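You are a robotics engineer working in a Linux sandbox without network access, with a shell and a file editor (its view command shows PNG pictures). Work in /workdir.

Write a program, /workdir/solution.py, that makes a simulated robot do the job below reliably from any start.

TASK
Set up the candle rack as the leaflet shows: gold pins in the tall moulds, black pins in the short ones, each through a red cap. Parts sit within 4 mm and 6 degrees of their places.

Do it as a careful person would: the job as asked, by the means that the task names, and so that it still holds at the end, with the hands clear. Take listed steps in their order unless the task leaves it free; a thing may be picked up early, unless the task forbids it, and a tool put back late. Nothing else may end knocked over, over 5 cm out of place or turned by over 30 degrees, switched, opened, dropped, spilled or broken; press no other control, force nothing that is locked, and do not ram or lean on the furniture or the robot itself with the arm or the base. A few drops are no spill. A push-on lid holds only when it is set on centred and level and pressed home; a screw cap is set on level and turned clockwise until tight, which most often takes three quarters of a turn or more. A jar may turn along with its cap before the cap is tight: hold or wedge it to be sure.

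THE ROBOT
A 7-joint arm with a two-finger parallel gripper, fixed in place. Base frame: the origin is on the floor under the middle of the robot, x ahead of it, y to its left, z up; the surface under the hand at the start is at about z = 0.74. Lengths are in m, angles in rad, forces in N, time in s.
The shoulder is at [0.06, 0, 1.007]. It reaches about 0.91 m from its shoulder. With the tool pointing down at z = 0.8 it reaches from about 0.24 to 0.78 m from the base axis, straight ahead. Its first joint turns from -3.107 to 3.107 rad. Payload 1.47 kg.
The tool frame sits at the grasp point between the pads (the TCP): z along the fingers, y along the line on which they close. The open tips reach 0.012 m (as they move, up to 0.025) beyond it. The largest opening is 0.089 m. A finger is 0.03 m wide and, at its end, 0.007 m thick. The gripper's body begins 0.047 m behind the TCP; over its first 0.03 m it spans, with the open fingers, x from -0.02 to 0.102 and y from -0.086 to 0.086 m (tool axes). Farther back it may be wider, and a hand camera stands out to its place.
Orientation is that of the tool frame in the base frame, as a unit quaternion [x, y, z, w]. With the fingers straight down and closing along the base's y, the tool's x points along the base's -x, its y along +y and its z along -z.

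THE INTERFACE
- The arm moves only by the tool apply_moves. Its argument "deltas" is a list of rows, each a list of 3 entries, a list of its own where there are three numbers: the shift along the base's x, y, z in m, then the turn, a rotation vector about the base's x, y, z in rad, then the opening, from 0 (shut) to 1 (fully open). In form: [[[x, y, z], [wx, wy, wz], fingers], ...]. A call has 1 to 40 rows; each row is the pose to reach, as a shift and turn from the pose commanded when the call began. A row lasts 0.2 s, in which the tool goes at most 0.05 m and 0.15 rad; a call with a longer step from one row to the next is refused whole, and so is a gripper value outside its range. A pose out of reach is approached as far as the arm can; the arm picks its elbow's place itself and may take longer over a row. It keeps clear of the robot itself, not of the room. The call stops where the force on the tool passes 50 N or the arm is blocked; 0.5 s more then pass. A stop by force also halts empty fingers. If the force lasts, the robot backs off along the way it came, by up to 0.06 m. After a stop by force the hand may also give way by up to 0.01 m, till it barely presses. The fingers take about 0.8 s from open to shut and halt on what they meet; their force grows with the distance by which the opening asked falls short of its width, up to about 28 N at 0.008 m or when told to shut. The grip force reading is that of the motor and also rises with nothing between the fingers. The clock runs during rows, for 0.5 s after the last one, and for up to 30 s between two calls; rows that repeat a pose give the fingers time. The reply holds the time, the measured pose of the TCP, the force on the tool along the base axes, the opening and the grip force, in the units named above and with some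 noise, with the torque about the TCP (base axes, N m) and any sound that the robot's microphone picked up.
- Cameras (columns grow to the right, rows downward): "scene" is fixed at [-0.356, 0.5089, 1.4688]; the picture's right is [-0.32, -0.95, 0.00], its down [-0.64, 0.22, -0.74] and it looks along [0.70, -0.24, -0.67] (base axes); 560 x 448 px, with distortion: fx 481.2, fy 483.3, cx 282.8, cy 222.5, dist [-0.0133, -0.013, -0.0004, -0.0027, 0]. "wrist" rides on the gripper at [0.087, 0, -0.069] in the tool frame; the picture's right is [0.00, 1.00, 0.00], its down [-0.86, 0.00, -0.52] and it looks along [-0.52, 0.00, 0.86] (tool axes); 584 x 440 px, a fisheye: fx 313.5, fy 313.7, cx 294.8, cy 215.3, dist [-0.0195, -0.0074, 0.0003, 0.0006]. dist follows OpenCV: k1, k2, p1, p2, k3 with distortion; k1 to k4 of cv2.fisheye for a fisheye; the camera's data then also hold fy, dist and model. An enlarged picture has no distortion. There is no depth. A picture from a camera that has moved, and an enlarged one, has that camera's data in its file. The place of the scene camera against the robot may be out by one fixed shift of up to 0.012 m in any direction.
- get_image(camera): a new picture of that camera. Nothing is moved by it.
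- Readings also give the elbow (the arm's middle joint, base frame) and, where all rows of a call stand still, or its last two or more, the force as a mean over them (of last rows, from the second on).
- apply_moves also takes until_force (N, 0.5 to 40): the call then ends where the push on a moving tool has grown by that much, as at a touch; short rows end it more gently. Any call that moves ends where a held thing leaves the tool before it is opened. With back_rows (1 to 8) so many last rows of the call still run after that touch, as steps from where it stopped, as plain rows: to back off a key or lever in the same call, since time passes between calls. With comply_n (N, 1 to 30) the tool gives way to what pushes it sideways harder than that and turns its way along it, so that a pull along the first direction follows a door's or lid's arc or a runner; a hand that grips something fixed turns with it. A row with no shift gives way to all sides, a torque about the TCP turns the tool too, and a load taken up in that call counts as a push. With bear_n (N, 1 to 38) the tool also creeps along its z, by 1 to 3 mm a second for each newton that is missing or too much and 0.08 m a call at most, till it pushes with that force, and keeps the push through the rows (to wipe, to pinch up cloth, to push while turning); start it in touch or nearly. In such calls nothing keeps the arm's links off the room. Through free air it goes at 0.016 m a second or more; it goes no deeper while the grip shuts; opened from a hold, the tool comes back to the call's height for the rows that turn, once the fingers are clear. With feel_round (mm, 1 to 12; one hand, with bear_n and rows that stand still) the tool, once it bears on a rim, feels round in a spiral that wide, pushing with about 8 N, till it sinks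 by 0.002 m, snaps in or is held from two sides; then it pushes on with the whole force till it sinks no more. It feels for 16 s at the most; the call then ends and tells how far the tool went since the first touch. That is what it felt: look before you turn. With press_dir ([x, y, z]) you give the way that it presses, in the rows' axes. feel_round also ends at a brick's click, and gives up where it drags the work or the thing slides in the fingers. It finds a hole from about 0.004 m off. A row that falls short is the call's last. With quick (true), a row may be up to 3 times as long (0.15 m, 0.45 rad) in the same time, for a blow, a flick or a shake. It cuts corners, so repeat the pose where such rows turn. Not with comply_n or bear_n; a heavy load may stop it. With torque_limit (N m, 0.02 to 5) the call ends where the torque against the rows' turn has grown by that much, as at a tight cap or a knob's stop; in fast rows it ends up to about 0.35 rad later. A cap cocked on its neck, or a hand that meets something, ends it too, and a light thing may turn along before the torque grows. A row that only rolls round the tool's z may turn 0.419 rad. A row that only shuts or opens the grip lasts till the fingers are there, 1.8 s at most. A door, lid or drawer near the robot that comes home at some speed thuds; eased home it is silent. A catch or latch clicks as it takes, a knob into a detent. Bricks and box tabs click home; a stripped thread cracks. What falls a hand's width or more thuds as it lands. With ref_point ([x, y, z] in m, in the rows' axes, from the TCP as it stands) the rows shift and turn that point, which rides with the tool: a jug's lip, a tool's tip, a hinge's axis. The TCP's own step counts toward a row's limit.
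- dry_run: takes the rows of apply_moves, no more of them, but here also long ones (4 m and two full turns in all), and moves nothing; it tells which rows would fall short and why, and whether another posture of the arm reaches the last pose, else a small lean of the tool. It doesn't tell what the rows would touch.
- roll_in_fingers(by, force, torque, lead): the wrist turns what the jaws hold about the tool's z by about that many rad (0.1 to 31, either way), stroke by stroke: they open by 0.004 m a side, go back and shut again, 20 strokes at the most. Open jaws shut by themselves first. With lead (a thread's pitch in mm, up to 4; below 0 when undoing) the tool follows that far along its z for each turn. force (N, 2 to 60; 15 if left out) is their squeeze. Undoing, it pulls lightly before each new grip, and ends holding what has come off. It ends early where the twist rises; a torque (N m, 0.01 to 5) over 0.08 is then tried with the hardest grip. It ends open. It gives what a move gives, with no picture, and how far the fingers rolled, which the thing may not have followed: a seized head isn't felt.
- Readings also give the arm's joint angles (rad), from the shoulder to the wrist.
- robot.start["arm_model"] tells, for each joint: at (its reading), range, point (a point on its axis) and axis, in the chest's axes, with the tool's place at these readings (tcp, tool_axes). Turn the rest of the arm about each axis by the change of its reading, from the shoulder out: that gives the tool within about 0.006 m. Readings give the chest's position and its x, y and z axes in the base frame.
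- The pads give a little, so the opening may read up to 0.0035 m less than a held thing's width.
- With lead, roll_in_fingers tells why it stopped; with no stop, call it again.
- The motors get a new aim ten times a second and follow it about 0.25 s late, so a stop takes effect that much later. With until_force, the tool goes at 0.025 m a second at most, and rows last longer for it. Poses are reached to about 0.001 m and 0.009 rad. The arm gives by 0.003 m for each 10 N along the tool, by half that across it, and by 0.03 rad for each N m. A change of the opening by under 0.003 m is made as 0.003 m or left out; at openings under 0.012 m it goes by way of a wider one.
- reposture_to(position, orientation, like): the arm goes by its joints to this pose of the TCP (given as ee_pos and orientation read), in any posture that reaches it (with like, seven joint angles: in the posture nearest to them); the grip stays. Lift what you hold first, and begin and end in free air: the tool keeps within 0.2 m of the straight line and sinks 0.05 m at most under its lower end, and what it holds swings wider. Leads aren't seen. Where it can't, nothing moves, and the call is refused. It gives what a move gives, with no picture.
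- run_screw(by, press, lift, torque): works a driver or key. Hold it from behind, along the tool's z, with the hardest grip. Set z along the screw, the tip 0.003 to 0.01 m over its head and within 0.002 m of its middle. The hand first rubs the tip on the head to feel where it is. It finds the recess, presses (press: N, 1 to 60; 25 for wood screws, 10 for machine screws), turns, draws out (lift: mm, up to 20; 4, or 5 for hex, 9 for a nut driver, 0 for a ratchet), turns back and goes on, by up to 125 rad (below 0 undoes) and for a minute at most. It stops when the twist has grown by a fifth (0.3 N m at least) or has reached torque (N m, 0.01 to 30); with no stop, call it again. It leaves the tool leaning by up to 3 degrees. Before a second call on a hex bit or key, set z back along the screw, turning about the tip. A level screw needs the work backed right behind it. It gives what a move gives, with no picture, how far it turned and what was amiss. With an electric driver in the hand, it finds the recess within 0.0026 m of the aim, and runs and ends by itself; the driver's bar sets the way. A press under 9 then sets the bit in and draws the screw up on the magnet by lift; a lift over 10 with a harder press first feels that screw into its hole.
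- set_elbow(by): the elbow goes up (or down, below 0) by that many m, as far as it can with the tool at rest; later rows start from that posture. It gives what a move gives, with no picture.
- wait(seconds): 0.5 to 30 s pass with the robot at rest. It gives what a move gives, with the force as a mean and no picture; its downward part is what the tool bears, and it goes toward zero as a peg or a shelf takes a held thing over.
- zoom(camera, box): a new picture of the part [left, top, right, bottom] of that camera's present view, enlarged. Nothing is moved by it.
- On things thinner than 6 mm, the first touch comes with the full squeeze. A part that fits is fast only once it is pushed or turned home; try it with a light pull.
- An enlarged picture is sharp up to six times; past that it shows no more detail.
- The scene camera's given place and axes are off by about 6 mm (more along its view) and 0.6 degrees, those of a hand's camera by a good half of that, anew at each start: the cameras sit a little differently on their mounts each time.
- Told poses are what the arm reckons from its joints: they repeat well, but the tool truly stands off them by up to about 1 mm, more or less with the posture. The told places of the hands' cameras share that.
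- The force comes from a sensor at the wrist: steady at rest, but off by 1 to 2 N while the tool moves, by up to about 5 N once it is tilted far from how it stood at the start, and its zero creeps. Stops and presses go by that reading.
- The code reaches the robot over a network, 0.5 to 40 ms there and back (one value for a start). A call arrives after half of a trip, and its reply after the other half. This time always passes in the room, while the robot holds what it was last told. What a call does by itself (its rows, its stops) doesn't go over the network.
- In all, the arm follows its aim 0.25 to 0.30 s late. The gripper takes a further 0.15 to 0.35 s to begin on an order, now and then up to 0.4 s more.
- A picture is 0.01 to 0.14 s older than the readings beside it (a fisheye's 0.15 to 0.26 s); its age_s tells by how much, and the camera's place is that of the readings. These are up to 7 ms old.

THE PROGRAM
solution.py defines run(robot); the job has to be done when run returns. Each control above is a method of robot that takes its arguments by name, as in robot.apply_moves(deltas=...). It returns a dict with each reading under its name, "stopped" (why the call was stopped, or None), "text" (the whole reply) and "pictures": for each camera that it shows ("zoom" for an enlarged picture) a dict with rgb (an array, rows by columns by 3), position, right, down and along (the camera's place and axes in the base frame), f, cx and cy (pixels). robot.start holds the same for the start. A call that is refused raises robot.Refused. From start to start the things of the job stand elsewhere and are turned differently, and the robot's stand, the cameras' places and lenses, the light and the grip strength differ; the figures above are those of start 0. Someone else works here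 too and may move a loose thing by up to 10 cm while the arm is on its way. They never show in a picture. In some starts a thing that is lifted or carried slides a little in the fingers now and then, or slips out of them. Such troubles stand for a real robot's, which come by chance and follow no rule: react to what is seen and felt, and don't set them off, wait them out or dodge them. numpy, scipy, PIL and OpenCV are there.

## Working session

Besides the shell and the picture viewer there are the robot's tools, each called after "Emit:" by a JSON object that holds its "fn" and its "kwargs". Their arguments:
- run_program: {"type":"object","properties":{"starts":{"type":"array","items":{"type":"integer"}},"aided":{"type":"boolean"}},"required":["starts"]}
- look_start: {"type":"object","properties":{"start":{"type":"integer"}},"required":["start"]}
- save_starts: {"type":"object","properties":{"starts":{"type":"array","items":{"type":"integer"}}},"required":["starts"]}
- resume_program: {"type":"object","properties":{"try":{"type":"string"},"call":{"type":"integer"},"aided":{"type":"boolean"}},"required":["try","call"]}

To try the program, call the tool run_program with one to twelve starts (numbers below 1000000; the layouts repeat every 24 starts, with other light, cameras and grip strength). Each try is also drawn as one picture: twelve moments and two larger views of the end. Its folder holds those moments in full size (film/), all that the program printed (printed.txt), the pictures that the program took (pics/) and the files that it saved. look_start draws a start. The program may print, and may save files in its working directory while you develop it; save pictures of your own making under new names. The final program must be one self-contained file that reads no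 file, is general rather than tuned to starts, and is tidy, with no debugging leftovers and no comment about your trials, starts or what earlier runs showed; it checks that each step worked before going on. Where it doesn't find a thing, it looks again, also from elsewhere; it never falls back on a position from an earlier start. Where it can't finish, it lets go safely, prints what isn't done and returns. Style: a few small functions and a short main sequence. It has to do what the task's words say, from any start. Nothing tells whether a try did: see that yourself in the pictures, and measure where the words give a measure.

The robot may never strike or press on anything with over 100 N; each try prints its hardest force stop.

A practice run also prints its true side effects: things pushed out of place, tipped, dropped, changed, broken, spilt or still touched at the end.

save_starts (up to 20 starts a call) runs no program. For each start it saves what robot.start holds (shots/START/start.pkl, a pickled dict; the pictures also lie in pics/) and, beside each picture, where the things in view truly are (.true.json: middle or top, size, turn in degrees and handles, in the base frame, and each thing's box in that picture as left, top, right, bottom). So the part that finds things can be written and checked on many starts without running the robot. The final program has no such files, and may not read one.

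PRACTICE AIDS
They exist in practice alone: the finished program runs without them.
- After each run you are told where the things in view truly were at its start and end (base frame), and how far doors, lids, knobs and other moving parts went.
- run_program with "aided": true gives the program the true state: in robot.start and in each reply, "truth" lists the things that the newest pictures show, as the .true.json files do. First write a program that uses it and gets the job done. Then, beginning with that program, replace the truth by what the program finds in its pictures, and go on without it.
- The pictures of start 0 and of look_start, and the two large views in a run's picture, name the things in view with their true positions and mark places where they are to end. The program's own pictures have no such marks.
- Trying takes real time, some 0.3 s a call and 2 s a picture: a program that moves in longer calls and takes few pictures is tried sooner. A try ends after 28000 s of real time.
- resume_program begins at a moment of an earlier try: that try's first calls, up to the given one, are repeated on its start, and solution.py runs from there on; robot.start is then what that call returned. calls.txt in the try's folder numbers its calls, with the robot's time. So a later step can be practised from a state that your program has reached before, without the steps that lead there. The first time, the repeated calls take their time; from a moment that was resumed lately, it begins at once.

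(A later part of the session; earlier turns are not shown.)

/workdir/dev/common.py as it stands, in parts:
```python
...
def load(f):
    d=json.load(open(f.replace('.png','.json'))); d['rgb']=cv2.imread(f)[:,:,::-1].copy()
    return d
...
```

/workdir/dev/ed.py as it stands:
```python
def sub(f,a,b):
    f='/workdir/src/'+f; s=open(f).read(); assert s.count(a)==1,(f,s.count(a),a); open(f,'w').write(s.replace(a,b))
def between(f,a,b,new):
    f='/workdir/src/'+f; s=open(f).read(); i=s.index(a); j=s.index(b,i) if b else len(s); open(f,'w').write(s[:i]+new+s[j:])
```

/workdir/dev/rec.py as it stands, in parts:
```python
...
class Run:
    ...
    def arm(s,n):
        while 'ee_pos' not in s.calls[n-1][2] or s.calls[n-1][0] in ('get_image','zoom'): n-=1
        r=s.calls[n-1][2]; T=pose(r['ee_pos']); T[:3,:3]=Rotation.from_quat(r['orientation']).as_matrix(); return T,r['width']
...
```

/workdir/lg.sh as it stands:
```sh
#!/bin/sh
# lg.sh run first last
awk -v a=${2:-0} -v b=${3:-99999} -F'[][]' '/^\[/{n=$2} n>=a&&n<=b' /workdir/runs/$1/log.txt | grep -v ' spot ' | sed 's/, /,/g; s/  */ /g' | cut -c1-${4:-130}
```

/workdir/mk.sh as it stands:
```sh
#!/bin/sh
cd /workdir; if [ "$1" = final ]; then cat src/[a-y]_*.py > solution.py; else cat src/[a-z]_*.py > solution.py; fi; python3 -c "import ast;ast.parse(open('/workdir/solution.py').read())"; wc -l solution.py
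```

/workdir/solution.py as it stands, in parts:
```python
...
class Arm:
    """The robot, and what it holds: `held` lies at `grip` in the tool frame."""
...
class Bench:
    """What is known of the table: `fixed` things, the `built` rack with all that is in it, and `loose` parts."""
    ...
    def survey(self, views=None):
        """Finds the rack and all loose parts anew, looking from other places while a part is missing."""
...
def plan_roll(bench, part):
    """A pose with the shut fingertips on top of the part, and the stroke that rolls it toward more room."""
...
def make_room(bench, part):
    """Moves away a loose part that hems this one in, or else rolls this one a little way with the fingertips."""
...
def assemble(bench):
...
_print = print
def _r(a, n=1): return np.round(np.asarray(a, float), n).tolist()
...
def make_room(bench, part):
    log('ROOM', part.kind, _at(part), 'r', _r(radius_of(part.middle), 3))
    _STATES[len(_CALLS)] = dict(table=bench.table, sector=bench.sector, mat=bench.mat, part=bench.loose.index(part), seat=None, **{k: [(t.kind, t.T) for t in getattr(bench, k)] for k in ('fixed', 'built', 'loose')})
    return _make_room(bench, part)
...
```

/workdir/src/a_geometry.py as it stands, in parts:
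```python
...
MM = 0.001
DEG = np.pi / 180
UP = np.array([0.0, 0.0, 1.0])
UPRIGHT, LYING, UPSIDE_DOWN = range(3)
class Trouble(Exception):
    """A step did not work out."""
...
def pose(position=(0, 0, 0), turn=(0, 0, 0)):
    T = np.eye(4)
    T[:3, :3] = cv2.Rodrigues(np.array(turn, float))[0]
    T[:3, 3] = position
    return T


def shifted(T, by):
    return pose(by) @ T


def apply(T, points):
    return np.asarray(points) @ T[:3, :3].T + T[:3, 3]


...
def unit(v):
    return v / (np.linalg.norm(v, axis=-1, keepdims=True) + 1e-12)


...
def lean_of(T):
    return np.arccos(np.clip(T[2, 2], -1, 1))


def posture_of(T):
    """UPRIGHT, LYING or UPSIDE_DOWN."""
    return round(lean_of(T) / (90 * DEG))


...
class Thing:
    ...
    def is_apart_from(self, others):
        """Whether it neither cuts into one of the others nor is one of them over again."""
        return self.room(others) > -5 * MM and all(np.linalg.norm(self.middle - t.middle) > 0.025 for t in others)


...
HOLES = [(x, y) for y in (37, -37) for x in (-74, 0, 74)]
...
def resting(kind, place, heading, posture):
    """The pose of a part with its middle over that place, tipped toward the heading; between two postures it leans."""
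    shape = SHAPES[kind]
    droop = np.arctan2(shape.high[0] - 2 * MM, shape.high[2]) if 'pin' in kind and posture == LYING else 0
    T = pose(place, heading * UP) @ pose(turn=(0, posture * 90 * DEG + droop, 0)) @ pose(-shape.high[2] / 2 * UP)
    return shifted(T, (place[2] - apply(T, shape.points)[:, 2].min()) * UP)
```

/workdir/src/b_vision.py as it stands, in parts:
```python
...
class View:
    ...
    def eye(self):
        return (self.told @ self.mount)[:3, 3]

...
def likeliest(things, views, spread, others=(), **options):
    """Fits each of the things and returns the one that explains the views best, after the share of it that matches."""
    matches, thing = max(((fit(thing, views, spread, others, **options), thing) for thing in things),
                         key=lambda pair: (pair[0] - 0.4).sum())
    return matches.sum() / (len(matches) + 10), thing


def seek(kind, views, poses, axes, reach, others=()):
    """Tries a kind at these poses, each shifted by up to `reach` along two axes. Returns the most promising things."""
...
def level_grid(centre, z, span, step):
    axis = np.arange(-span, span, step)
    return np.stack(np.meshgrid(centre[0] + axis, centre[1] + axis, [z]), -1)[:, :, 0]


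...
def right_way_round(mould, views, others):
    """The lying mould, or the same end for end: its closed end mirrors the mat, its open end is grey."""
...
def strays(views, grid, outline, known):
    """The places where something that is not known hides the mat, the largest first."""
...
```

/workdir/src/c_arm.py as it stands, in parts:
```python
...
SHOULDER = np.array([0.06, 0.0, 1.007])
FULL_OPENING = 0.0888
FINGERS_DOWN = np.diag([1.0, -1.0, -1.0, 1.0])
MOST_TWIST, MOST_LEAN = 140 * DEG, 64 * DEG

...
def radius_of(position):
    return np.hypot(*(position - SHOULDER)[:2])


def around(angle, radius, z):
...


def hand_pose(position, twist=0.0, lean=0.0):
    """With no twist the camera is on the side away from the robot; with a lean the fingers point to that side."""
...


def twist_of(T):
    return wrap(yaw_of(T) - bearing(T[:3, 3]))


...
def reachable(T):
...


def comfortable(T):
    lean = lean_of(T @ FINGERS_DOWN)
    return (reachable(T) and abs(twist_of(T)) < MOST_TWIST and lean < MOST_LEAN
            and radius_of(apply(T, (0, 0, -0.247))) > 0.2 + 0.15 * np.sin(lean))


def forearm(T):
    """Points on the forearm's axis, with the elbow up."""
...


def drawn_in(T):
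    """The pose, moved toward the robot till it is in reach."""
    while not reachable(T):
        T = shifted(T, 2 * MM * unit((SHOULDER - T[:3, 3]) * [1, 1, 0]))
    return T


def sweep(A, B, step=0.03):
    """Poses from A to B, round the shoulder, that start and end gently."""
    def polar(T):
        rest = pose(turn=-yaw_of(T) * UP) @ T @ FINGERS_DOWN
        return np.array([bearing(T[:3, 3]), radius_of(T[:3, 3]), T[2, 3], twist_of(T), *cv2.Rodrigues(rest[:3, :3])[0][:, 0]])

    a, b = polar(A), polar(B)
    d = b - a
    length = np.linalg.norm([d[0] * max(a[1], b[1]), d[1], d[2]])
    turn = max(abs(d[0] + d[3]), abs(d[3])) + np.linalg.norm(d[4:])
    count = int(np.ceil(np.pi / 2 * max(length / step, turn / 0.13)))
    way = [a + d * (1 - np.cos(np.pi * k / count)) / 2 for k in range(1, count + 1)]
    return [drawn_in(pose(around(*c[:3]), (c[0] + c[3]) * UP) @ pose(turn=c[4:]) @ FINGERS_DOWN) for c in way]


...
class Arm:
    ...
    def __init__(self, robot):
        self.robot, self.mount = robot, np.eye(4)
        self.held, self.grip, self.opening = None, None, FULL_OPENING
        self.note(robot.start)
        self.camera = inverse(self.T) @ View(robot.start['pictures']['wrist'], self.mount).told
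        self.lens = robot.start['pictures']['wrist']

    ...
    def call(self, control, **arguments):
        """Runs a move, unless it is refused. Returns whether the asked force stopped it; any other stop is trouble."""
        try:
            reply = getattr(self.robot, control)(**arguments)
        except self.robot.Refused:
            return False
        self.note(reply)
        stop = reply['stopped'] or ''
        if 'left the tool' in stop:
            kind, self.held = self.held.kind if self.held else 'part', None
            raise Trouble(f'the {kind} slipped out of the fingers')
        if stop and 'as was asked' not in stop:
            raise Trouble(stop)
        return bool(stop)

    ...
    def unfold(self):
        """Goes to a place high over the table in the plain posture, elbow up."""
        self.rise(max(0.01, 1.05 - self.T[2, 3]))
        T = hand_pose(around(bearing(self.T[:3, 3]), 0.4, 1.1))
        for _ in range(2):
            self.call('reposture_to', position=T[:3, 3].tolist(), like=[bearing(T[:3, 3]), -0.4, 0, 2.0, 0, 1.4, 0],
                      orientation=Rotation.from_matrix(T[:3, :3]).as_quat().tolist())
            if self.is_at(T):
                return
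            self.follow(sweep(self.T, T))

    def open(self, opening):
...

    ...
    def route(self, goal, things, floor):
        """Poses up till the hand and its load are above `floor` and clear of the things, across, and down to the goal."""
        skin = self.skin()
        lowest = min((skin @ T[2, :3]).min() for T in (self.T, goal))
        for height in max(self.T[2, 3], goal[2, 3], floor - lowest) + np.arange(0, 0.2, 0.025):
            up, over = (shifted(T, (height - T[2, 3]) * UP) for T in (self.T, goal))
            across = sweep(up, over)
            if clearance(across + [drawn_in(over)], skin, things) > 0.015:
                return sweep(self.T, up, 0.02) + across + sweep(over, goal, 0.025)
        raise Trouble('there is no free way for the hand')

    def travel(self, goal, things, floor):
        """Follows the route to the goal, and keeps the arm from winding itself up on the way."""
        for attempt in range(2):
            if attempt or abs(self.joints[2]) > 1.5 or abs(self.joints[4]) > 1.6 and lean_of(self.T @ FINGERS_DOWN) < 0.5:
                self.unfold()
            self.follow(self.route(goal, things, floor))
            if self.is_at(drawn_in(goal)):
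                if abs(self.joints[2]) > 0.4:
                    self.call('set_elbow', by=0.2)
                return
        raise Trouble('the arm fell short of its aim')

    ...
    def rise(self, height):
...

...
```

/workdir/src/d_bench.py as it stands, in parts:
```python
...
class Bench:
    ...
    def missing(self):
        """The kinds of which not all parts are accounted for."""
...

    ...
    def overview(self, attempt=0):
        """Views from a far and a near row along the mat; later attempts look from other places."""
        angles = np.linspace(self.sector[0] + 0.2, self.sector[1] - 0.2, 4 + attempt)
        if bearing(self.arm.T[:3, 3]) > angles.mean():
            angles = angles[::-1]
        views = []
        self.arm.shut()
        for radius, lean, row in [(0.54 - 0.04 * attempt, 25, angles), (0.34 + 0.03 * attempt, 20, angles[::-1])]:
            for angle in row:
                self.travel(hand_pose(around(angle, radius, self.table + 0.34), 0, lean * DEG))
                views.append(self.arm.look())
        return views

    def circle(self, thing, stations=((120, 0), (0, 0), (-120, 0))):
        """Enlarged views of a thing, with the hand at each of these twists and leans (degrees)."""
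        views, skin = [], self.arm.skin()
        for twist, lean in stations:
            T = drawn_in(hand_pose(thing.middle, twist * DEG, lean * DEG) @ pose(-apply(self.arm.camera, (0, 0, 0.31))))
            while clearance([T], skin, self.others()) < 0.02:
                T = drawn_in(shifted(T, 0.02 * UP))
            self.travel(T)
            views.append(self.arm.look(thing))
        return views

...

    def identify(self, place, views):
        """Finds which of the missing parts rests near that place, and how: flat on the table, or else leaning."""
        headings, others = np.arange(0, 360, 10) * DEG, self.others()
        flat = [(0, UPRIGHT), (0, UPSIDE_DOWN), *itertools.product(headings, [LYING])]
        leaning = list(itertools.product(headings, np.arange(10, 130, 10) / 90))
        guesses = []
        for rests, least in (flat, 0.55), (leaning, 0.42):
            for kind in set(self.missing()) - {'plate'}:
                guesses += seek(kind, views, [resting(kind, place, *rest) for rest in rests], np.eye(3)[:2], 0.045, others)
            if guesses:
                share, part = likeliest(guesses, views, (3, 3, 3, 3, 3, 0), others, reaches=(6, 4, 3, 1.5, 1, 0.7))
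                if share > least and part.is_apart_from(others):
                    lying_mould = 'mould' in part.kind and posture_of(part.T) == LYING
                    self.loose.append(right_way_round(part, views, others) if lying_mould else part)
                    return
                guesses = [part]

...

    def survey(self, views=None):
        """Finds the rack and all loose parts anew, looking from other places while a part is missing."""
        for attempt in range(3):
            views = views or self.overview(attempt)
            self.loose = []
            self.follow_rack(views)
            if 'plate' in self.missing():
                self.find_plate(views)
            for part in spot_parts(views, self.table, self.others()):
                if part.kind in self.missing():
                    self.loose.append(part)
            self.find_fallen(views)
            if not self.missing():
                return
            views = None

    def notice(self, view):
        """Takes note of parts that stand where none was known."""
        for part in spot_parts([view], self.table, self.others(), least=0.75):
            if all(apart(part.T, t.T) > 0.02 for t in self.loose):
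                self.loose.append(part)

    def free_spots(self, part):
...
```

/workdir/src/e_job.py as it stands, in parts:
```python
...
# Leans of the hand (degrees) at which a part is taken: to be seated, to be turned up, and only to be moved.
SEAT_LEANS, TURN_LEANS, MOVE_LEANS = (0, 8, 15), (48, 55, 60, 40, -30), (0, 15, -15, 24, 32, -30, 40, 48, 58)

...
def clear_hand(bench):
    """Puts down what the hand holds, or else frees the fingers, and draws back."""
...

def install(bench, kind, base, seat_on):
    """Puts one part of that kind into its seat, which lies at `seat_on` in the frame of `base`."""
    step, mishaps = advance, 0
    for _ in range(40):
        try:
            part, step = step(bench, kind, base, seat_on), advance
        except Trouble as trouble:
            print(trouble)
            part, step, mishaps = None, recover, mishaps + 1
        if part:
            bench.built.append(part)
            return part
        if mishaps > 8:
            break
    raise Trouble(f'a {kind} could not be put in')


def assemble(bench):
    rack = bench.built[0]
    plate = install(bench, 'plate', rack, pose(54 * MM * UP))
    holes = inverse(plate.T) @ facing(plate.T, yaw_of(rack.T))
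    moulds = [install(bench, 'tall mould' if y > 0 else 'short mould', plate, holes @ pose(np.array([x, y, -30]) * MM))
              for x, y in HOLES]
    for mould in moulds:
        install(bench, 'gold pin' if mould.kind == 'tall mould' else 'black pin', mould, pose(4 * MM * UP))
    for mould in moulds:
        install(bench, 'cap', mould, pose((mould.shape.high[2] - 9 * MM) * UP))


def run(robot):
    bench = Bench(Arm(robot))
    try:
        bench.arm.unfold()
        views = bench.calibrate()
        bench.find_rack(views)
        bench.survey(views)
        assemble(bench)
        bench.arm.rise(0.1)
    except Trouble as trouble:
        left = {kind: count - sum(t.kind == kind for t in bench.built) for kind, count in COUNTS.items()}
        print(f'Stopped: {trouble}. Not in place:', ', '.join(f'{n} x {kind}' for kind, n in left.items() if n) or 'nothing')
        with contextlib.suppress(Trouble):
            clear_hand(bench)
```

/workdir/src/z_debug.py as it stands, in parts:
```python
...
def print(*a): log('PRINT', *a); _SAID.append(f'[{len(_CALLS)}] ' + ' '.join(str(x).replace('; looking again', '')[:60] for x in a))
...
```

View /workdir/m.png

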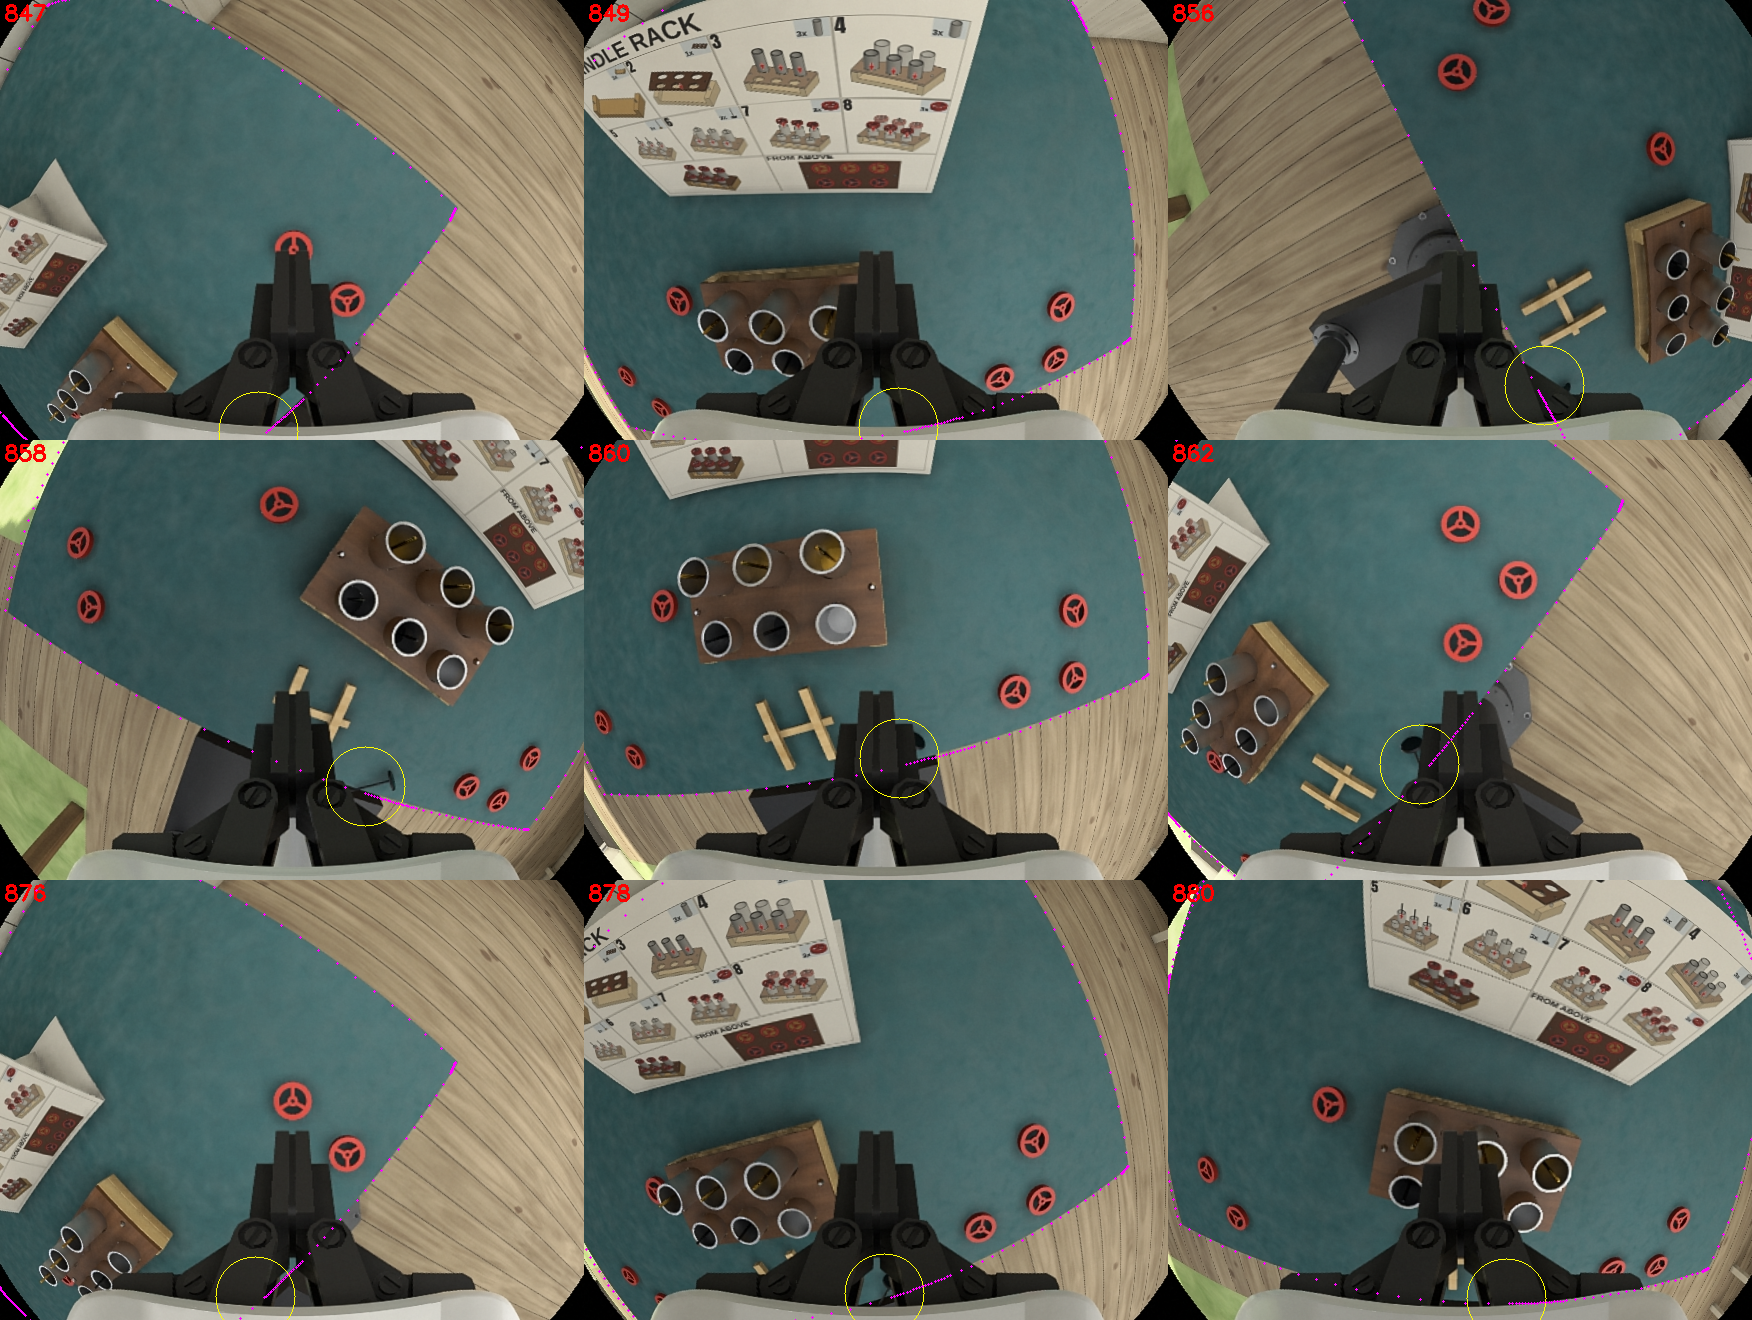

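```bash
cd /workdir; grep -hE 'L_identify.*q0\.(4[2-9]|5[0-9])' runs/020_start*/log.txt runs/018_*/log.txt /dev/null | sed -E 's/ d \[[^]]*\] \[[^]]*\]//; s/, /,/g' | awk '{k=$4$5$9; if(!(k in s)){s[k]=1; print}}' | cut -c1-140 | head -70
```

```text
[130]  fit L_identify tall mould q0.52 m58 at [561.1,420.5,760.0] axis [-0.96,0.29,0.03] rival tall mould m47
[471]  fit L_identify black pin q0.42 m6 at [546.6,236.0,826.8] axis [0.62,0.77,0.17] rival black pin m5
[512]  fit L_identify black pin q0.43 m9 at [551.3,232.6,827.5] axis [0.74,0.64,0.19] rival black pin m-1
[837]  fit L_identify black pin q0.42 m7 at [514.1,226.5,812.5] axis [-0.88,0.46,-0.13] rival black pin m0
[1044]  fit L_identify black pin q0.42 m6 at [546.5,236.5,827.6] axis [0.51,0.84,0.18] rival black pin m-5
[1173]  fit L_identify black pin q0.47 m15 at [547.4,236.7,827.1] axis [0.66,0.73,0.2] rival black pin m-3
[1218]  fit L_identify black pin q0.42 m7 at [546.9,235.8,826.3] axis [0.63,0.76,0.17] rival black pin m-9
[1259]  fit L_identify black pin q0.43 m9 at [546.8,236.2,826.5] axis [0.62,0.77,0.17] rival black pin m-5
[1336]  fit L_identify black pin q0.44 m11 at [545.2,235.5,814.4] axis [0.63,0.77,-0.13] rival black pin m7
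[1336]  fit L_identify black pin q0.43 m8 at [545.1,235.6,814.5] axis [0.63,0.77,-0.11] rival black pin m-4
[372]  fit L_identify gold pin q0.43 m16 at [769.7,187.6,748.7] axis [0.96,0.25,-0.12] rival gold pin m-71
[372]  fit L_identify gold pin q0.47 m34 at [769.4,187.9,747.1] axis [0.96,0.25,-0.14] rival gold pin m-70
[439]  fit L_identify gold pin q0.54 m64 at [295.2,448.0,748.9] axis [-0.49,-0.86,-0.14] rival gold pin m-108
[448]  fit L_identify gold pin q0.50 m48 at [769.7,187.7,749.3] axis [0.96,0.26,-0.14] rival gold pin m-74
[448]  fit L_identify gold pin q0.58 m79 at [769.8,186.6,748.4] axis [0.96,0.25,-0.14] rival gold pin m-74
[580]  fit L_identify gold pin q0.53 m62 at [586.0,107.1,747.7] axis [-0.29,-0.94,-0.15] rival gold pin m-123
[322]  fit L_identify short mould q0.57 m71 at [294.1,166.5,760.7] axis [-0.02,1.0,0.03] rival short mould m62
[596]  fit L_identify gold pin q0.53 m57 at [569.3,-271.1,748.4] axis [0.86,-0.48,-0.15] rival gold pin m-90
[99]  fit L_identify tall mould q0.53 m59 at [569.8,-31.4,763.2] axis [1.0,0.03,-0.01] rival tall mould m33
[273]  fit L_identify tall mould q0.50 m39 at [808.5,255.9,763.3] axis [1.0,0.0,0.01] rival tall mould m38
[327]  fit L_identify tall mould q0.55 m69 at [616.5,269.3,762.7] axis [-0.83,0.56,0.0] rival tall mould m68
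[463]  fit L_identify short mould q0.42 m10 at [524.3,-203.9,822.1] axis [-0.88,0.48,0.02] rival short mould m-7
[559]  fit L_identify short mould q0.42 m10 at [466.9,-280.0,826.2] axis [-0.48,-0.88,-0.03] rival short mould m-15
[559]  fit L_identify black pin q0.42 m8 at [574.5,-154.0,812.8] axis [0.77,-0.63,-0.14] rival black pin m-3
[905]  fit L_identify short mould q0.42 m10 at [523.5,-205.2,824.2] axis [-0.88,0.48,0.02] rival short mould m2
[1016]  fit L_identify short mould q0.42 m10 at [523.5,-205.7,822.9] axis [-0.88,0.48,0.02] rival black pin m-13
[1113]  fit L_identify short mould q0.43 m11 at [523.9,-204.2,824.8] axis [-0.88,0.48,0.01] rival short mould m-11
[1361]  fit L_identify short mould q0.43 m12 at [466.8,-280.0,825.5] axis [-0.48,-0.88,-0.02] rival short mould m-16
[1473]  fit L_identify short mould q0.43 m12 at [524.2,-204.4,822.8] axis [-0.88,0.48,0.02] rival black pin m-5
[197]  fit L_identify short mould q0.46 m26 at [582.9,237.2,760.7] axis [-0.93,-0.36,0.04] rival short mould m18
[292]  fit L_identify gold pin q0.44 m19 at [669.4,-193.4,748.5] axis [0.95,-0.27,-0.14] rival gold pin m-55
[364]  fit L_identify gold pin q0.58 m81 at [669.6,-192.9,749.1] axis [0.96,-0.26,-0.13] rival gold pin m-70
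[133]  fit L_identify tall mould q0.56 m69 at [684.2,232.6,760.7] axis [-0.61,-0.79,-0.03] rival tall mould m66
[217]  fit L_identify short mould q0.56 m61 at [279.1,190.4,761.3] axis [-0.93,-0.37,0.04] rival short mould m42
[344]  fit L_identify tall mould q0.53 m61 at [82.6,379.5,760.8] axis [0.71,-0.7,0.03] rival tall mould m42
[403]  fit L_identify tall mould q0.46 m32 at [82.9,379.5,760.4] axis [0.71,-0.7,0.02] rival tall mould m31
[473]  fit L_identify tall mould q0.53 m62 at [82.8,379.5,760.7] axis [0.71,-0.7,0.02] rival tall mould m55
[268]  fit L_identify gold pin q0.52 m56 at [723.0,-261.4,747.4] axis [0.33,0.93,-0.14] rival gold pin m-84
[120]  fit L_identify tall mould q0.58 m75 at [444.3,200.3,761.3] axis [-0.55,0.84,0.02] rival tall mould m67
```

```bash
cd /workdir/dev; cat t15.py; python3 - <<'E'
from ed import *
sub('c_arm.py','''    lean = lean_of(T @ FINGERS_DOWN)
    return (reachable(T) and abs(twist_of(T)) < MOST_TWIST and lean < MOST_LEAN
            and radius_of(apply(T, (0, 0, -0.247))) > 0.2 + 0.15 * np.sin(lean))
''','''    lean, (wrist, *_, elbow) = lean_of(T @ FINGERS_DOWN), forearm(T)
    return (reachable(T) and abs(twist_of(T)) < MOST_TWIST and lean < MOST_LEAN
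            and unit(wrist - elbow) @ T[:3, 2] > np.cos(MOST_BEND)
            and radius_of(apply(T, (0, 0, -0.247))) > 0.2 + 0.15 * np.sin(lean))
''')
sub('c_arm.py','MOST_TWIST, MOST_LEAN = 140 * DEG, 64 * DEG','MOST_TWIST, MOST_LEAN, MOST_BEND = 140 * DEG, 64 * DEG, 113 * DEG')
E
cat > t21.py <<'E'
from rec import *
for r in (.38,.45,.52):
  for tw in (0,40,60,80,100):
    out=[]
    for z in (.80,.97):
        T=hand_pose(around(0,r,z),tw*DEG,-42*DEG); f=forearm(T); out.append('%d%s'%(np.arccos(unit(f[0]-f[-1])@T[:3,2])/DEG,'' if reachable(T) else '*'))
    print(r,tw,out)
E
python3 t21.py
```

```text
# Monte Carlo: can a part that has rolled till it touches something be got at?
from rec import *
from top import topview
exec(source())
from multiprocessing import Pool
def bench_of(s):
    b=Bench.__new__(Bench); b.table,b.sector,b.mat=s['table'],s['sector'],s['mat']
    for g in ('fixed','built','loose'): setattr(b,g,[Thing(k,T) for k,T in s[g]])
    return b,b.loose[s['part']]
ST=[]
for d in sorted(glob.glob('/workdir/runs/016_*')):
    S=pickle.load(open(d+'/states.pkl','rb')); seen=set()
    for n,s in S.items():
        k,T=s['loose'][s['part']]
        if T[2,2]>.99 and ('mould' in k or 'pin' in k) and len(s['built']) not in seen: ST.append(s); seen.add(len(s['built']))
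def rolled(part,d):
    T=part.T
    if 'mould' in part.kind: return shifted(T,d*unit(T[:3,1]*[1,1,0]))
    tip=apply(T,part.shape.high[2]*UP); return pose(tip,-d/part.shape.high[2]*UP)@pose(-tip)@T
def trial(seed):
    rng=np.random.default_rng(seed); s=ST[rng.integers(len(ST))]; b,part=bench_of(s); p0=part.T[:3,3].copy(); p0[2]=b.table
    while True:
        h=rng.uniform(0,6.28); part.T=resting(part.kind,p0+np.array([np.cos(h),np.sin(h),0])*(part.shape.high[2]/2+.015)+[*rng.normal(0,.015,2),0],h,LYING)
        if part.room(b.others(part))>0: break
    sg=rng.choice([-1,1])
    for _ in range(int(rng.uniform(0,.16)/.002)):
        T=rolled(part,sg*.002)
        if Thing(part.kind,T).room(b.others(part))<0: break
        part.T=T
    if depth_in(b.mat,part.middle[None])[0]<0: return seed,part.kind,'off',None
    s2=dict(s); s2['loose']=[(t.kind,t.T) for t in b.loose]; acts=''
    for k in range(8):
        pl=plan(b,part,s['seat'])
        if pl: return seed,part.kind,acts+('T' if posture_of(pl[3])==0 else 'M'),s2
        a=act(b,part)
        acts+=a
        if a=='X': return seed,part.kind,acts,s2
    return seed,part.kind,acts+'X',s2
def act(b,part):
    near=sorted((t for t in b.loose if t is not part and part.room([t])<float(os.environ.get('NEAR',.03))),key=lambda t:part.room([t]))
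    for t in near:
        pl=plan(b,t)
        if pl: t.T=pl[3]; return 'n'
    try: T,stroke=plan_roll(b,part)
    except Trouble: return 'X'
    sg=np.sign(stroke@part.T[:3,1])
    for _ in range(8):
        T=rolled(part,sg*.002)
        if Thing(part.kind,T).room(b.others(part))<min(0,part.room(b.others(part))): break
        part.T=T
    return 'r'
if __name__=='__main__':
    from collections import Counter
    t=time.time()
    with Pool(os.cpu_count()) as p: res=p.map(trial,range(int(sys.argv[1])),1)
    for k in ('mould','pin'): print(k,Counter(r[2] for r in res if k in r[1]).most_common())
    bad=[r for r in res if r[2].endswith('X')]; print([(r[0],r[2]) for r in bad],time.time()-t)
    ims=[]
    for r in bad[:12]:
        im=topview(r[3],360,.2); cv2.putText(im,'%d %s r%.2f'%(r[0],r[2],radius_of(Thing(*r[3]['loose'][r[3]['part']]).middle)),(70,20),0,.6,(0,0,0),1); ims.append(im)
    if ims: mont(ims,'/workdir/m.png',4,1)
0.38 0 ['93', '113']
0.38 40 ['85', '102']
0.38 60 ['77', '91']
0.38 80 ['66', '77']
0.38 100 ['55', '63']
0.45 0 ['105', '127']
0.45 40 ['94', '113']
0.45 60 ['83', '99']
0.45 80 ['71', '83']
0.45 100 ['58', '67']
0.52 0 ['123', '149*']
0.52 40 ['106', '128']
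0.52 60 ['92', '109']
0.52 80 ['77', '90']
0.52 100 ['61', '71']
```

```bash
cd /workdir/dev; python3 - <<'E'
from ed import *
sub('c_arm.py','113 * DEG','108 * DEG')
between('c_arm.py','def drawn_in(T):','def sweep','''def within_reach(T):
    """The pose, moved toward the robot or away from it till the arm can reach it."""
    inward = unit((SHOULDER - T[:3, 3]) * [1, 1, 0])
    while not reachable(T):
        T = shifted(T, 2 * MM * inward)
    return shifted(T, min(0, radius_of(apply(T, (0, 0, -0.247))) - 0.19) * inward)


''')
sub('c_arm.py','''        self.held, self.grip, self.opening = None, None, FULL_OPENING
''','''        self.held, self.grip, self.opening, self.cramped = None, None, FULL_OPENING, False
''')
sub('c_arm.py','''        stop = reply['stopped'] or ''
''','''        stop = reply['stopped'] or ''
        self.cramped = 'blocked' in stop and 'robot' in stop
''')
sub('c_arm.py','''        self.rise(max(0.01, 1.05 - self.T[2, 3]))
''','''        if not self.cramped:
            self.rise(max(0.01, 1.05 - self.T[2, 3]))
''')
sub('c_arm.py','''        for height in max(self.T[2, 3], goal[2, 3], floor - lowest) + np.arange(0, 0.2, 0.025):
            up, over = (shifted(T, (height - T[2, 3]) * UP) for T in (self.T, goal))
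''','''        for height in floor - lowest + np.arange(0, 0.35, 0.025):
            up, over = (shifted(T, max(0, height - T[2, 3]) * UP) for T in (self.T, goal))
''')
sub('c_arm.py','''            if attempt or abs(self.joints[2]) > 1.5 or abs(self.joints[4]) > 1.6 and lean_of(self.T @ FINGERS_DOWN) < 0.5:
                self.unfold()
''','''            wound = abs(self.joints[2]) > 1.5 or abs(self.joints[4]) > 1.6 and lean_of(self.T @ FINGERS_DOWN) < 0.5
            if attempt or wound or self.cramped:
                self.unfold()
''')
sub('d_bench.py','''        for radius, lean, row in [(0.54 - 0.04 * attempt, 25, angles), (0.34 + 0.03 * attempt, 20, angles[::-1])]:
''','''        for radius, lean, row in [(0.54 - 0.04 * (attempt % 2), 25, angles), (0.34, 20 - 14 * attempt, angles[::-1])]:
''')
between('d_bench.py','    def identify(','    def survey','''    def identify(self, place, views, least):
        """Finds which of the missing parts rests near that place, and how: flat, or else leaning on something."""
        headings, others = np.arange(0, 360, 10) * DEG, self.others()
        flat = [(0, UPRIGHT), (0, UPSIDE_DOWN), *itertools.product(headings, [LYING])]
        leaning = list(itertools.product(headings, np.arange(10, 130, 10) / 90))
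        guesses = []
        for rests, enough in (flat, 0.55), (leaning, least):
            for kind in set(self.missing()) - {'plate'}:
                guesses += seek(kind, views, [resting(kind, place, *rest) for rest in rests], np.eye(3)[:2], 0.045, others)
            if guesses:
                share, part = likeliest(guesses, views, (3, 3, 3, 3, 3, 0), others, reaches=(6, 4, 3, 1.5, 1, 0.7))
                if share > enough and part.is_apart_from(others):
                    lying_mould = 'mould' in part.kind and posture_of(part.T) == LYING
                    self.loose.append(right_way_round(part, views, others) if lying_mould else part)
                    return
                guesses = [part]

    def find_fallen(self, views):
        """Looks closely at whatever else lies on the mat, while a part is missing."""
        grid, visited = level_grid(self.centre, self.table + 8 * MM, 0.7, 4 * MM), []
        while self.missing() and len(visited) < 10:
            places = [p for p in strays(views, grid, self.mat, self.others())
                      if radius_of(p) < 0.9 and all(np.linalg.norm(p - q) > 0.015 for q in visited)]
            if not places:
                break
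            visited.append(places[0])
            self.arm.open(FULL_OPENING)
            place = places[0] - 8 * MM * UP
            self.identify(place, self.circle(Thing('patch', pose(place))), 0.38)

''')
sub('d_bench.py','''            views = None

''','''            views = None
        for plate in self.built[1:2]:
            self.arm.open(FULL_OPENING)
            views = self.circle(plate)
            for x, y in HOLES:
                self.identify(apply(plate.T, np.array([x, y, 9]) * MM), views, 0.49)

''')
sub('d_bench.py','"""Finds the rack and all loose parts anew, looking from other places while a part is missing."""','"""Finds the rack and all loose parts anew. While one is missing: looks from other places, then on the plate."""')
sub('e_job.py','(0, 15, -15, 24, 32, -30, 40, 48, 58)','(0, 15, -15, 24, 32, -30, 40, 48, -45, 58)')
between('e_job.py','def install(','def assemble','''def install(bench, kind, base, seat_on):
    """Puts one part of that kind into its seat, which lies at `seat_on` in the frame of `base`."""
    step, mishaps = advance, 0
    for _ in range(40):
        try:
            part = step(bench, kind, base, seat_on)
            if part:
                bench.built.append(part)
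                return part
            if all(t.kind != kind for t in bench.loose):
                break
            step = advance
        except Trouble as trouble:
            print(trouble)
            step, mishaps = recover, mishaps + 1
            if mishaps > 8:
                break
    raise Trouble(f'a {kind} could not be put in')


''')
sub('e_job.py','''        with contextlib.suppress(Trouble):
            clear_hand(bench)
''','''        for _ in range(3):
            with contextlib.suppress(Trouble):
                return clear_hand(bench)
''')
E
cd ..; sed -i 's/drawn_in/within_reach/g' src/*.py dev/stress.py; ./mk.sh; cd dev; python3 t15.py 120
```

```text
1342 solution.py
mould [('T', 37), ('M', 32), ('X', 1)]
pin [('T', 30), ('M', 16), ('off', 2), ('rrrT', 1), ('rM', 1)]
[(38, 'X')] 281.90269136428833
```

```bash
cd /workdir/dev; cat > resume.py <<'E'
# resume.py RUN CALL [held] : builds solution.py that goes on from that call of that run (state of the last PICK before it)
import sys,pickle,subprocess,numpy as np
run,n=sys.argv[1],int(sys.argv[2])
S=pickle.load(open(f'/workdir/runs/{run}/states.pkl','rb')); s=S[max(k for k in S if k<=n)]
L=lambda a:np.asarray(a).tolist()
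st=dict(table=float(s['table']),sector=L(s['sector']),mat=L(s['mat']),mount=L(np.load(f'/workdir/runs/{run}/mount.npy')),**{g:[(k,L(T)) for k,T in s[g]] for g in('fixed','built','loose')})
subprocess.run(['/workdir/mk.sh'])
open('/workdir/solution.py','a').write(f'''
_ST = {st!r}
def _run(robot):
    robot.start = dict(robot.start); robot.start['pictures'] = {{c: robot._r.get_image(camera=c)['pictures'][c] for c in ('wrist', 'scene')}}
    bench = Bench(Arm(robot)); bench.arm.mount[:] = _ST['mount']; bench.arm.opening = bench.arm.width; np.save('mount.npy', bench.arm.mount)
    bench.table, bench.sector, bench.mat = _ST['table'], _ST['sector'], np.float32(_ST['mat']); bench.centre = around(np.mean(bench.sector), .45, 0)
    for g in ('fixed', 'built', 'loose'): setattr(bench, g, [Thing(k, np.array(T)) for k, T in _ST[g]])
    done, real = list(bench.built[1:]), install; count = [{int(sys.argv[3]) if len(sys.argv)>3 else 99}]
    def skip(bench, *a):
        if done: return done.pop(0)
        if count[0] == 0: raise Trouble('enough')
        count[0] -= 1
        return real(bench, *a)
    globals()['install'] = skip
    try:
        bench.arm.rise(.05); bench.survey(); assemble(bench); bench.arm.rise(.1)
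    except Trouble as t: print('END', t)
''')
E
python3 resume.py 020_start51 707 3
```

```text
1342 solution.py
```

Emit:
{"fn": "resume_program", "kwargs": {"try": "020_start51", "call": 707}}

```text
start 51: the program ran to its end; ended at 2397 s after 141 calls; force stops 0; side effects: none; picture: runs/022_start51/film.png
truly, at the start (base frame, m): candle rack middle [0.471, 0.018, 0.775], turned -99.0 degrees; hole plate middle [0.279, 0.072, 0.758], turned -85.0 degrees; tall candle mould middle [0.636, 0.29, 0.795], turned -172.0 degrees; long wick pin middle [0.463, -0.213, 0.805], turned 51.0 degrees; centring cap middle [0.282, 0.46, 0.746], turned 168.0 degrees; tall candle mould middle [0.535, 0.343, 0.795], turned 157.0 degrees; long wick pin middle [0.359, -0.259, 0.805], turned 143.0 degrees; centring cap middle [0.498, 0.248, 0.746], turned -94.0 degrees; tall candle mould middle [0.463, 0.469, 0.795], turned 112.0 degrees; long wick pin middle [0.555, -0.289, 0.805], turned 151.0 degrees; centring cap middle [0.37, 0.529, 0.746], turned -138.0 degrees; short candle mould middle [0.3, 0.357, 0.776], turned 148.0 degrees; short wick pin middle [0.583, -0.368, 0.786], turned -66.0 degrees; centring cap middle [0.254, -0.269, 0.746], turned -146.0 degrees; short candle mould middle [0.271, 0.538, 0.776], turned 25.0 degrees; short wick pin middle [0.275, -0.146, 0.786], turned -168.0 degrees
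truly, at the end (base frame, m): candle rack middle [0.471, 0.018, 0.775], turned -99.0 degrees; hole plate middle [0.472, 0.019, 0.799], turned -99.0 degrees; tall candle mould middle [0.508, 0.013, 0.82], turned -166.0 degrees; long wick pin middle [0.499, -0.059, 0.834], turned -109.0 degrees; centring cap middle [0.282, 0.46, 0.746], turned 168.0 degrees; tall candle mould middle [0.52, 0.086, 0.82], turned 133.0 degrees; long wick pin middle [0.521, 0.086, 0.834], turned -166.0 degrees; centring cap middle [0.529, 0.236, 0.746], turned -78.0 degrees; tall candle mould middle [0.498, -0.06, 0.82], turned 25.0 degrees; long wick pin middle [0.508, 0.013, 0.834], turned -173.0 degrees; centring cap middle [0.37, 0.529, 0.746], turned -138.0 degrees; short candle mould middle [0.424, -0.049, 0.801], turned -9.0 degrees; short wick pin middle [0.436, 0.025, 0.815], turned -30.0 degrees; centring cap middle [0.254, -0.269, 0.746], turned -146.0 degrees; short candle mould middle [0.436, 0.025, 0.801], turned -45.0 degrees; short wick pin middle [0.424, -0.048, 0.815], turned 152.0 degrees
1 said; last ['[139] END enough'] calls 139 real 187
```

```bash
cd /workdir/dev; cat > force_roll.py <<'E'

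_adv, _N = advance, [2]
def advance(bench, kind, base, seat_on):
    lying = [t for t in bench.loose if posture_of(t.T) == LYING]
    if lying and _N[0]:
        _N[0] -= 1; p = lying[0]; m = p.middle; T, stroke = plan_roll(bench, p)
        make_room(bench, p); _print('rolled', _r((p.middle - m) / MM), 'stroke', _r(stroke / MM)); return None
    if not _N[0]: raise SystemError('done')
    return _adv(bench, kind, base, seat_on)
E
python3 resume.py 020_start54 168 3; cat force_roll.py >> ../solution.py
```

```text
1342 solution.py
```

Emit:
{"fn": "resume_program", "kwargs": {"try": "020_start54", "call": 168}}

```text
start 54: the program ran to its end; ended at 653 s after 79 calls; force stops 0; side effects: none; picture: runs/023_start54/film.png
truly, at the start (base frame, m): candle rack middle [0.51, 0.018, 0.775], turned -90.0 degrees; hole plate middle [0.311, 0.005, 0.758], turned -90.0 degrees; tall candle mould middle [0.641, 0.146, 0.795], turned 80.0 degrees; long wick pin middle [0.559, -0.164, 0.805], turned 159.0 degrees; centring cap middle [0.454, 0.506, 0.746], turned 173.0 degrees; tall candle mould middle [0.464, 0.342, 0.795], turned -114.0 degrees; long wick pin middle [0.631, -0.064, 0.805], turned -72.0 degrees; centring cap middle [0.404, 0.208, 0.746], turned -86.0 degrees; tall candle mould middle [0.539, 0.46, 0.795], turned 11.0 degrees; long wick pin middle [0.4, -0.406, 0.805], turned 171.0 degrees; centring cap middle [0.312, 0.187, 0.746], turned -175.0 degrees; short candle mould middle [0.325, 0.283, 0.776], turned 69.0 degrees; short wick pin middle [0.522, -0.349, 0.786], turned -129.0 degrees; centring cap middle [0.398, -0.314, 0.746], turned -176.0 degrees; short candle mould middle [0.555, 0.359, 0.776], turned 76.0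 degrees; short wick pin middle [0.337, -0.208, 0.786], turned 124.0 degrees
truly, at the end (base frame, m): candle rack middle [0.51, 0.018, 0.775], turned -90.0 degrees; hole plate middle [0.51, 0.018, 0.799], turned -90.0 degrees; tall candle mould middle [0.547, 0.018, 0.82], turned 108.0 degrees; long wick pin middle [0.559, -0.164, 0.805], turned 159.0 degrees; centring cap middle [0.454, 0.506, 0.746], turned 173.0 degrees; tall candle mould middle [0.547, 0.092, 0.82], turned -143.0 degrees; long wick pin middle [0.631, -0.064, 0.805], turned -72.0 degrees; centring cap middle [0.404, 0.208, 0.746], turned -86.0 degrees; tall candle mould middle [0.548, -0.058, 0.82], turned -79.0 degrees; long wick pin middle [0.4, -0.406, 0.805], turned 171.0 degrees; centring cap middle [0.312, 0.187, 0.746], turned -175.0 degrees; short candle mould middle [0.474, 0.092, 0.801], turned 40.0 degrees; short wick pin middle [0.522, -0.349, 0.786], turned -129.0 degrees; centring cap middle [0.398, -0.314, 0.746], turned -176.0 degrees; short candle mould middle [0.555, 0.359, 0.776], turned 76.0 degrees; short wick pin middle [0.337, -0.208, 0.786], turned 124.0 degrees
rolled [-9.0, 23.5, 0.1] stroke [-11.9, 29.7, 0.0]
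bench.survey(); assemble(bench); bench.arm.rise(.1)
                                         ~~~~~~~~^^^^^^^
  File "solution.py", line 1228, in assemble
    moulds = [install(bench, 'tall mould' if y > 0 else 'short mould', plate, holes @ pose(np.array([x, y, -30]) * MM))
              ~~~~~~~^^^^^^^^^^^^^^^^^^^^^^^^^^^^^^^^^^^^^^^^^^^^^^^^^^^^^^^^^^^^^^^^^^^^^^^^^^^^^^^^^^^^^^^^^^^^^^^^^^
  File "solution.py", line 1355, in skip
    return real(bench, *a)
  File "solution.py", line 1209, in install
    part = step(bench, kind, base, seat_on)
  File "solution.py", line 1367, in advance
    if not _N[0]: raise SystemError('done')
                  ^^^^^^^^^^^^^^^^^^^^^^^^^
SystemError: done

1 said; last ['[46] the short mould is not where it was'] calls 77 real 122
```

```bash
cd /workdir; ./lg.sh 023_start54 0 9999 150 | tail -22; cd dev; python3 resume.py 020_start54 261 3; cat force_roll.py >> ../solution.py
```

```text
[76] set_elbow [0.71,0.68,-0.6,1.22,0.37,1.35,1.8] -> [0.61,0.64,-0.44,1.22,0.27,1.32,1.85]
[77] fit L_identify short mould q0.60 m74 d [2.0,-4.6,-1.7] [-6.4,-0.5,-0.1] at [661.9,277.7,760.7] axis [-0.99,-0.11,0.01] rival short mould m54
[77] surveyed; missing [] [('short mould',1)]
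[77] Traceback (most recent call last):
 File "solution.py",line 1336,in run
 try: _run(_Rec(robot))
 ~~~~^^^^^^^^^^^^^
 File "solution.py",line 1358,in _run
 bench.arm.rise(.05); bench.survey(); assemble(bench); bench.arm.rise(.1)
 ~~~~~~~~^^^^^^^
 File "solution.py",line 1228,in assemble
 moulds = [install(bench,'tall mould' if y > 0 else 'short mould',plate,holes @ pose(np.array([x,y,-30]) * MM))
 ~~~~~~~^^^^^^^^^^^^^^^^^^^^^^^^^^^^^^^^^^^^^^^^^^^^^^^^^^^^^^^^^^^^^^^^^^^^^^^^^^^^^^^^^^^^^^^^^^^^^^^^^^
 File "solution.py",line 1355,in skip
 return real(bench,*a)
 File "solution.py",line 1209,in install
 part = step(bench,kind,base,seat_on)
 File "solution.py",line 1367,in advance
 if not _N[0]: raise SystemError('done')
 ^^^^^^^^^^^^^^^^^^^^^^^^^
SystemError: done

1342 solution.py
```

Emit:
{"fn": "resume_program", "kwargs": {"try": "020_start54", "call": 261}}

```text
start 54: the program ran to its end; ended at 835 s after 51 calls; force stops 0; side effects: none; picture: runs/024_start54/film.png
truly, at the start (base frame, m): candle rack middle [0.51, 0.018, 0.775], turned -90.0 degrees; hole plate middle [0.311, 0.005, 0.758], turned -90.0 degrees; tall candle mould middle [0.641, 0.146, 0.795], turned 80.0 degrees; long wick pin middle [0.559, -0.164, 0.805], turned 159.0 degrees; centring cap middle [0.454, 0.506, 0.746], turned 173.0 degrees; tall candle mould middle [0.464, 0.342, 0.795], turned -114.0 degrees; long wick pin middle [0.631, -0.064, 0.805], turned -72.0 degrees; centring cap middle [0.404, 0.208, 0.746], turned -86.0 degrees; tall candle mould middle [0.539, 0.46, 0.795], turned 11.0 degrees; long wick pin middle [0.4, -0.406, 0.805], turned 171.0 degrees; centring cap middle [0.312, 0.187, 0.746], turned -175.0 degrees; short candle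 mould middle [0.325, 0.283, 0.776], turned 69.0 degrees; short wick pin middle [0.522, -0.349, 0.786], turned -129.0 degrees; centring cap middle [0.398, -0.314, 0.746], turned -176.0 degrees; short candle mould middle [0.555, 0.359, 0.776], turned 76.0 degrees; short wick pin middle [0.337, -0.208, 0.786], turned 124.0 degrees
truly, at the end (base frame, m): candle rack middle [0.51, 0.018, 0.775], turned -90.0 degrees; hole plate middle [0.511, 0.018, 0.799], turned -90.0 degrees; tall candle mould middle [0.547, 0.018, 0.82], turned 108.0 degrees; long wick pin middle [0.67, -0.195, 0.75], turned 29.0 degrees; tall candle mould middle [0.547, 0.092, 0.82], turned -143.0 degrees; long wick pin middle [0.631, -0.064, 0.805], turned -72.0 degrees; centring cap middle [0.404, 0.208, 0.746], turned -86.0 degrees; tall candle mould middle [0.548, -0.058, 0.82], turned -79.0 degrees; long wick pin middle [0.4, -0.406, 0.805], turned 171.0 degrees; centring cap middle [0.312, 0.187, 0.746], turned -175.0 degrees; short candle mould middle [0.474, 0.092, 0.801], turned 40.0 degrees; short wick pin middle [0.522, -0.349, 0.786], turned -129.0 degrees; centring cap middle [0.398, -0.314, 0.746], turned -176.0 degrees; short candle mould middle [0.474, 0.018, 0.801], turned 46.0 degrees; short wick pin middle [0.337, -0.208, 0.786], turned 124.0 degrees; centring cap middle [0.648, -0.3, 0.746], turned 21.0 degrees
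rolled [0.0, 0.0, 0.0] stroke [6.6, 31.3, -0.0]
rolled [-0.6, -2.5, 1.3] stroke [-9.5, -30.6, 0.0]
n _run
    bench.arm.rise(.05); bench.survey(); assemble(bench); bench.arm.rise(.1)
                                         ~~~~~~~~^^^^^^^
  File "solution.py", line 1231, in assemble
    install(bench, 'gold pin' if mould.kind == 'tall mould' else 'black pin', mould, pose(4 * MM * UP))
    ~~~~~~~^^^^^^^^^^^^^^^^^^^^^^^^^^^^^^^^^^^^^^^^^^^^^^^^^^^^^^^^^^^^^^^^^^^^^^^^^^^^^^^^^^^^^^^^^^^^
  File "solution.py", line 1355, in skip
    return real(bench, *a)
  File "solution.py", line 1209, in install
    part = step(bench, kind, base, seat_on)
  File "solution.py", line 1367, in advance
    if not _N[0]: raise SystemError('done')
                  ^^^^^^^^^^^^^^^^^^^^^^^^^
SystemError: done

0 said; last [] calls 49 real 71
```

```bash
cd /workdir; ./lg.sh 024_start54 0 9999 150 | tail -22
```

```text
[44] fit L_eye_part gold pin q0.64 m39 d [-2.8,-1.5,-0.3] [-0.4,1.3,-0.0] at [669.4,-194.0,750.8] axis [0.96,-0.24,-0.15] 
[46] lower 17.0 hit moved [-0.7,0.4,-12.2] F [0.3,0.5,0.2] w 0.0
[49] fit L_eye_part gold pin q0.66 m30 d [0.2,-0.2,-0.4] [0.2,-0.1,0.0] at [669.1,-195.6,750.7] axis [0.96,-0.25,-0.15] 
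[49] Traceback (most recent call last):
 File "solution.py",line 1336,in run
 try: _run(_Rec(robot))
 ~~~~^^^^^^^^^^^^^
 File "solution.py",line 1358,in _run
 bench.arm.rise(.05); bench.survey(); assemble(bench); bench.arm.rise(.1)
 ~~~~~~~~^^^^^^^
 File "solution.py",line 1231,in assemble
 install(bench,'gold pin' if mould.kind == 'tall mould' else 'black pin',mould,pose(4 * MM * UP))
 ~~~~~~~^^^^^^^^^^^^^^^^^^^^^^^^^^^^^^^^^^^^^^^^^^^^^^^^^^^^^^^^^^^^^^^^^^^^^^^^^^^^^^^^^^^^^^^^^^^^
 File "solution.py",line 1355,in skip
 return real(bench,*a)
 File "solution.py",line 1209,in install
 part = step(bench,kind,base,seat_on)
 File "solution.py",line 1367,in advance
 if not _N[0]: raise SystemError('done')
 ^^^^^^^^^^^^^^^^^^^^^^^^^
SystemError: done
```

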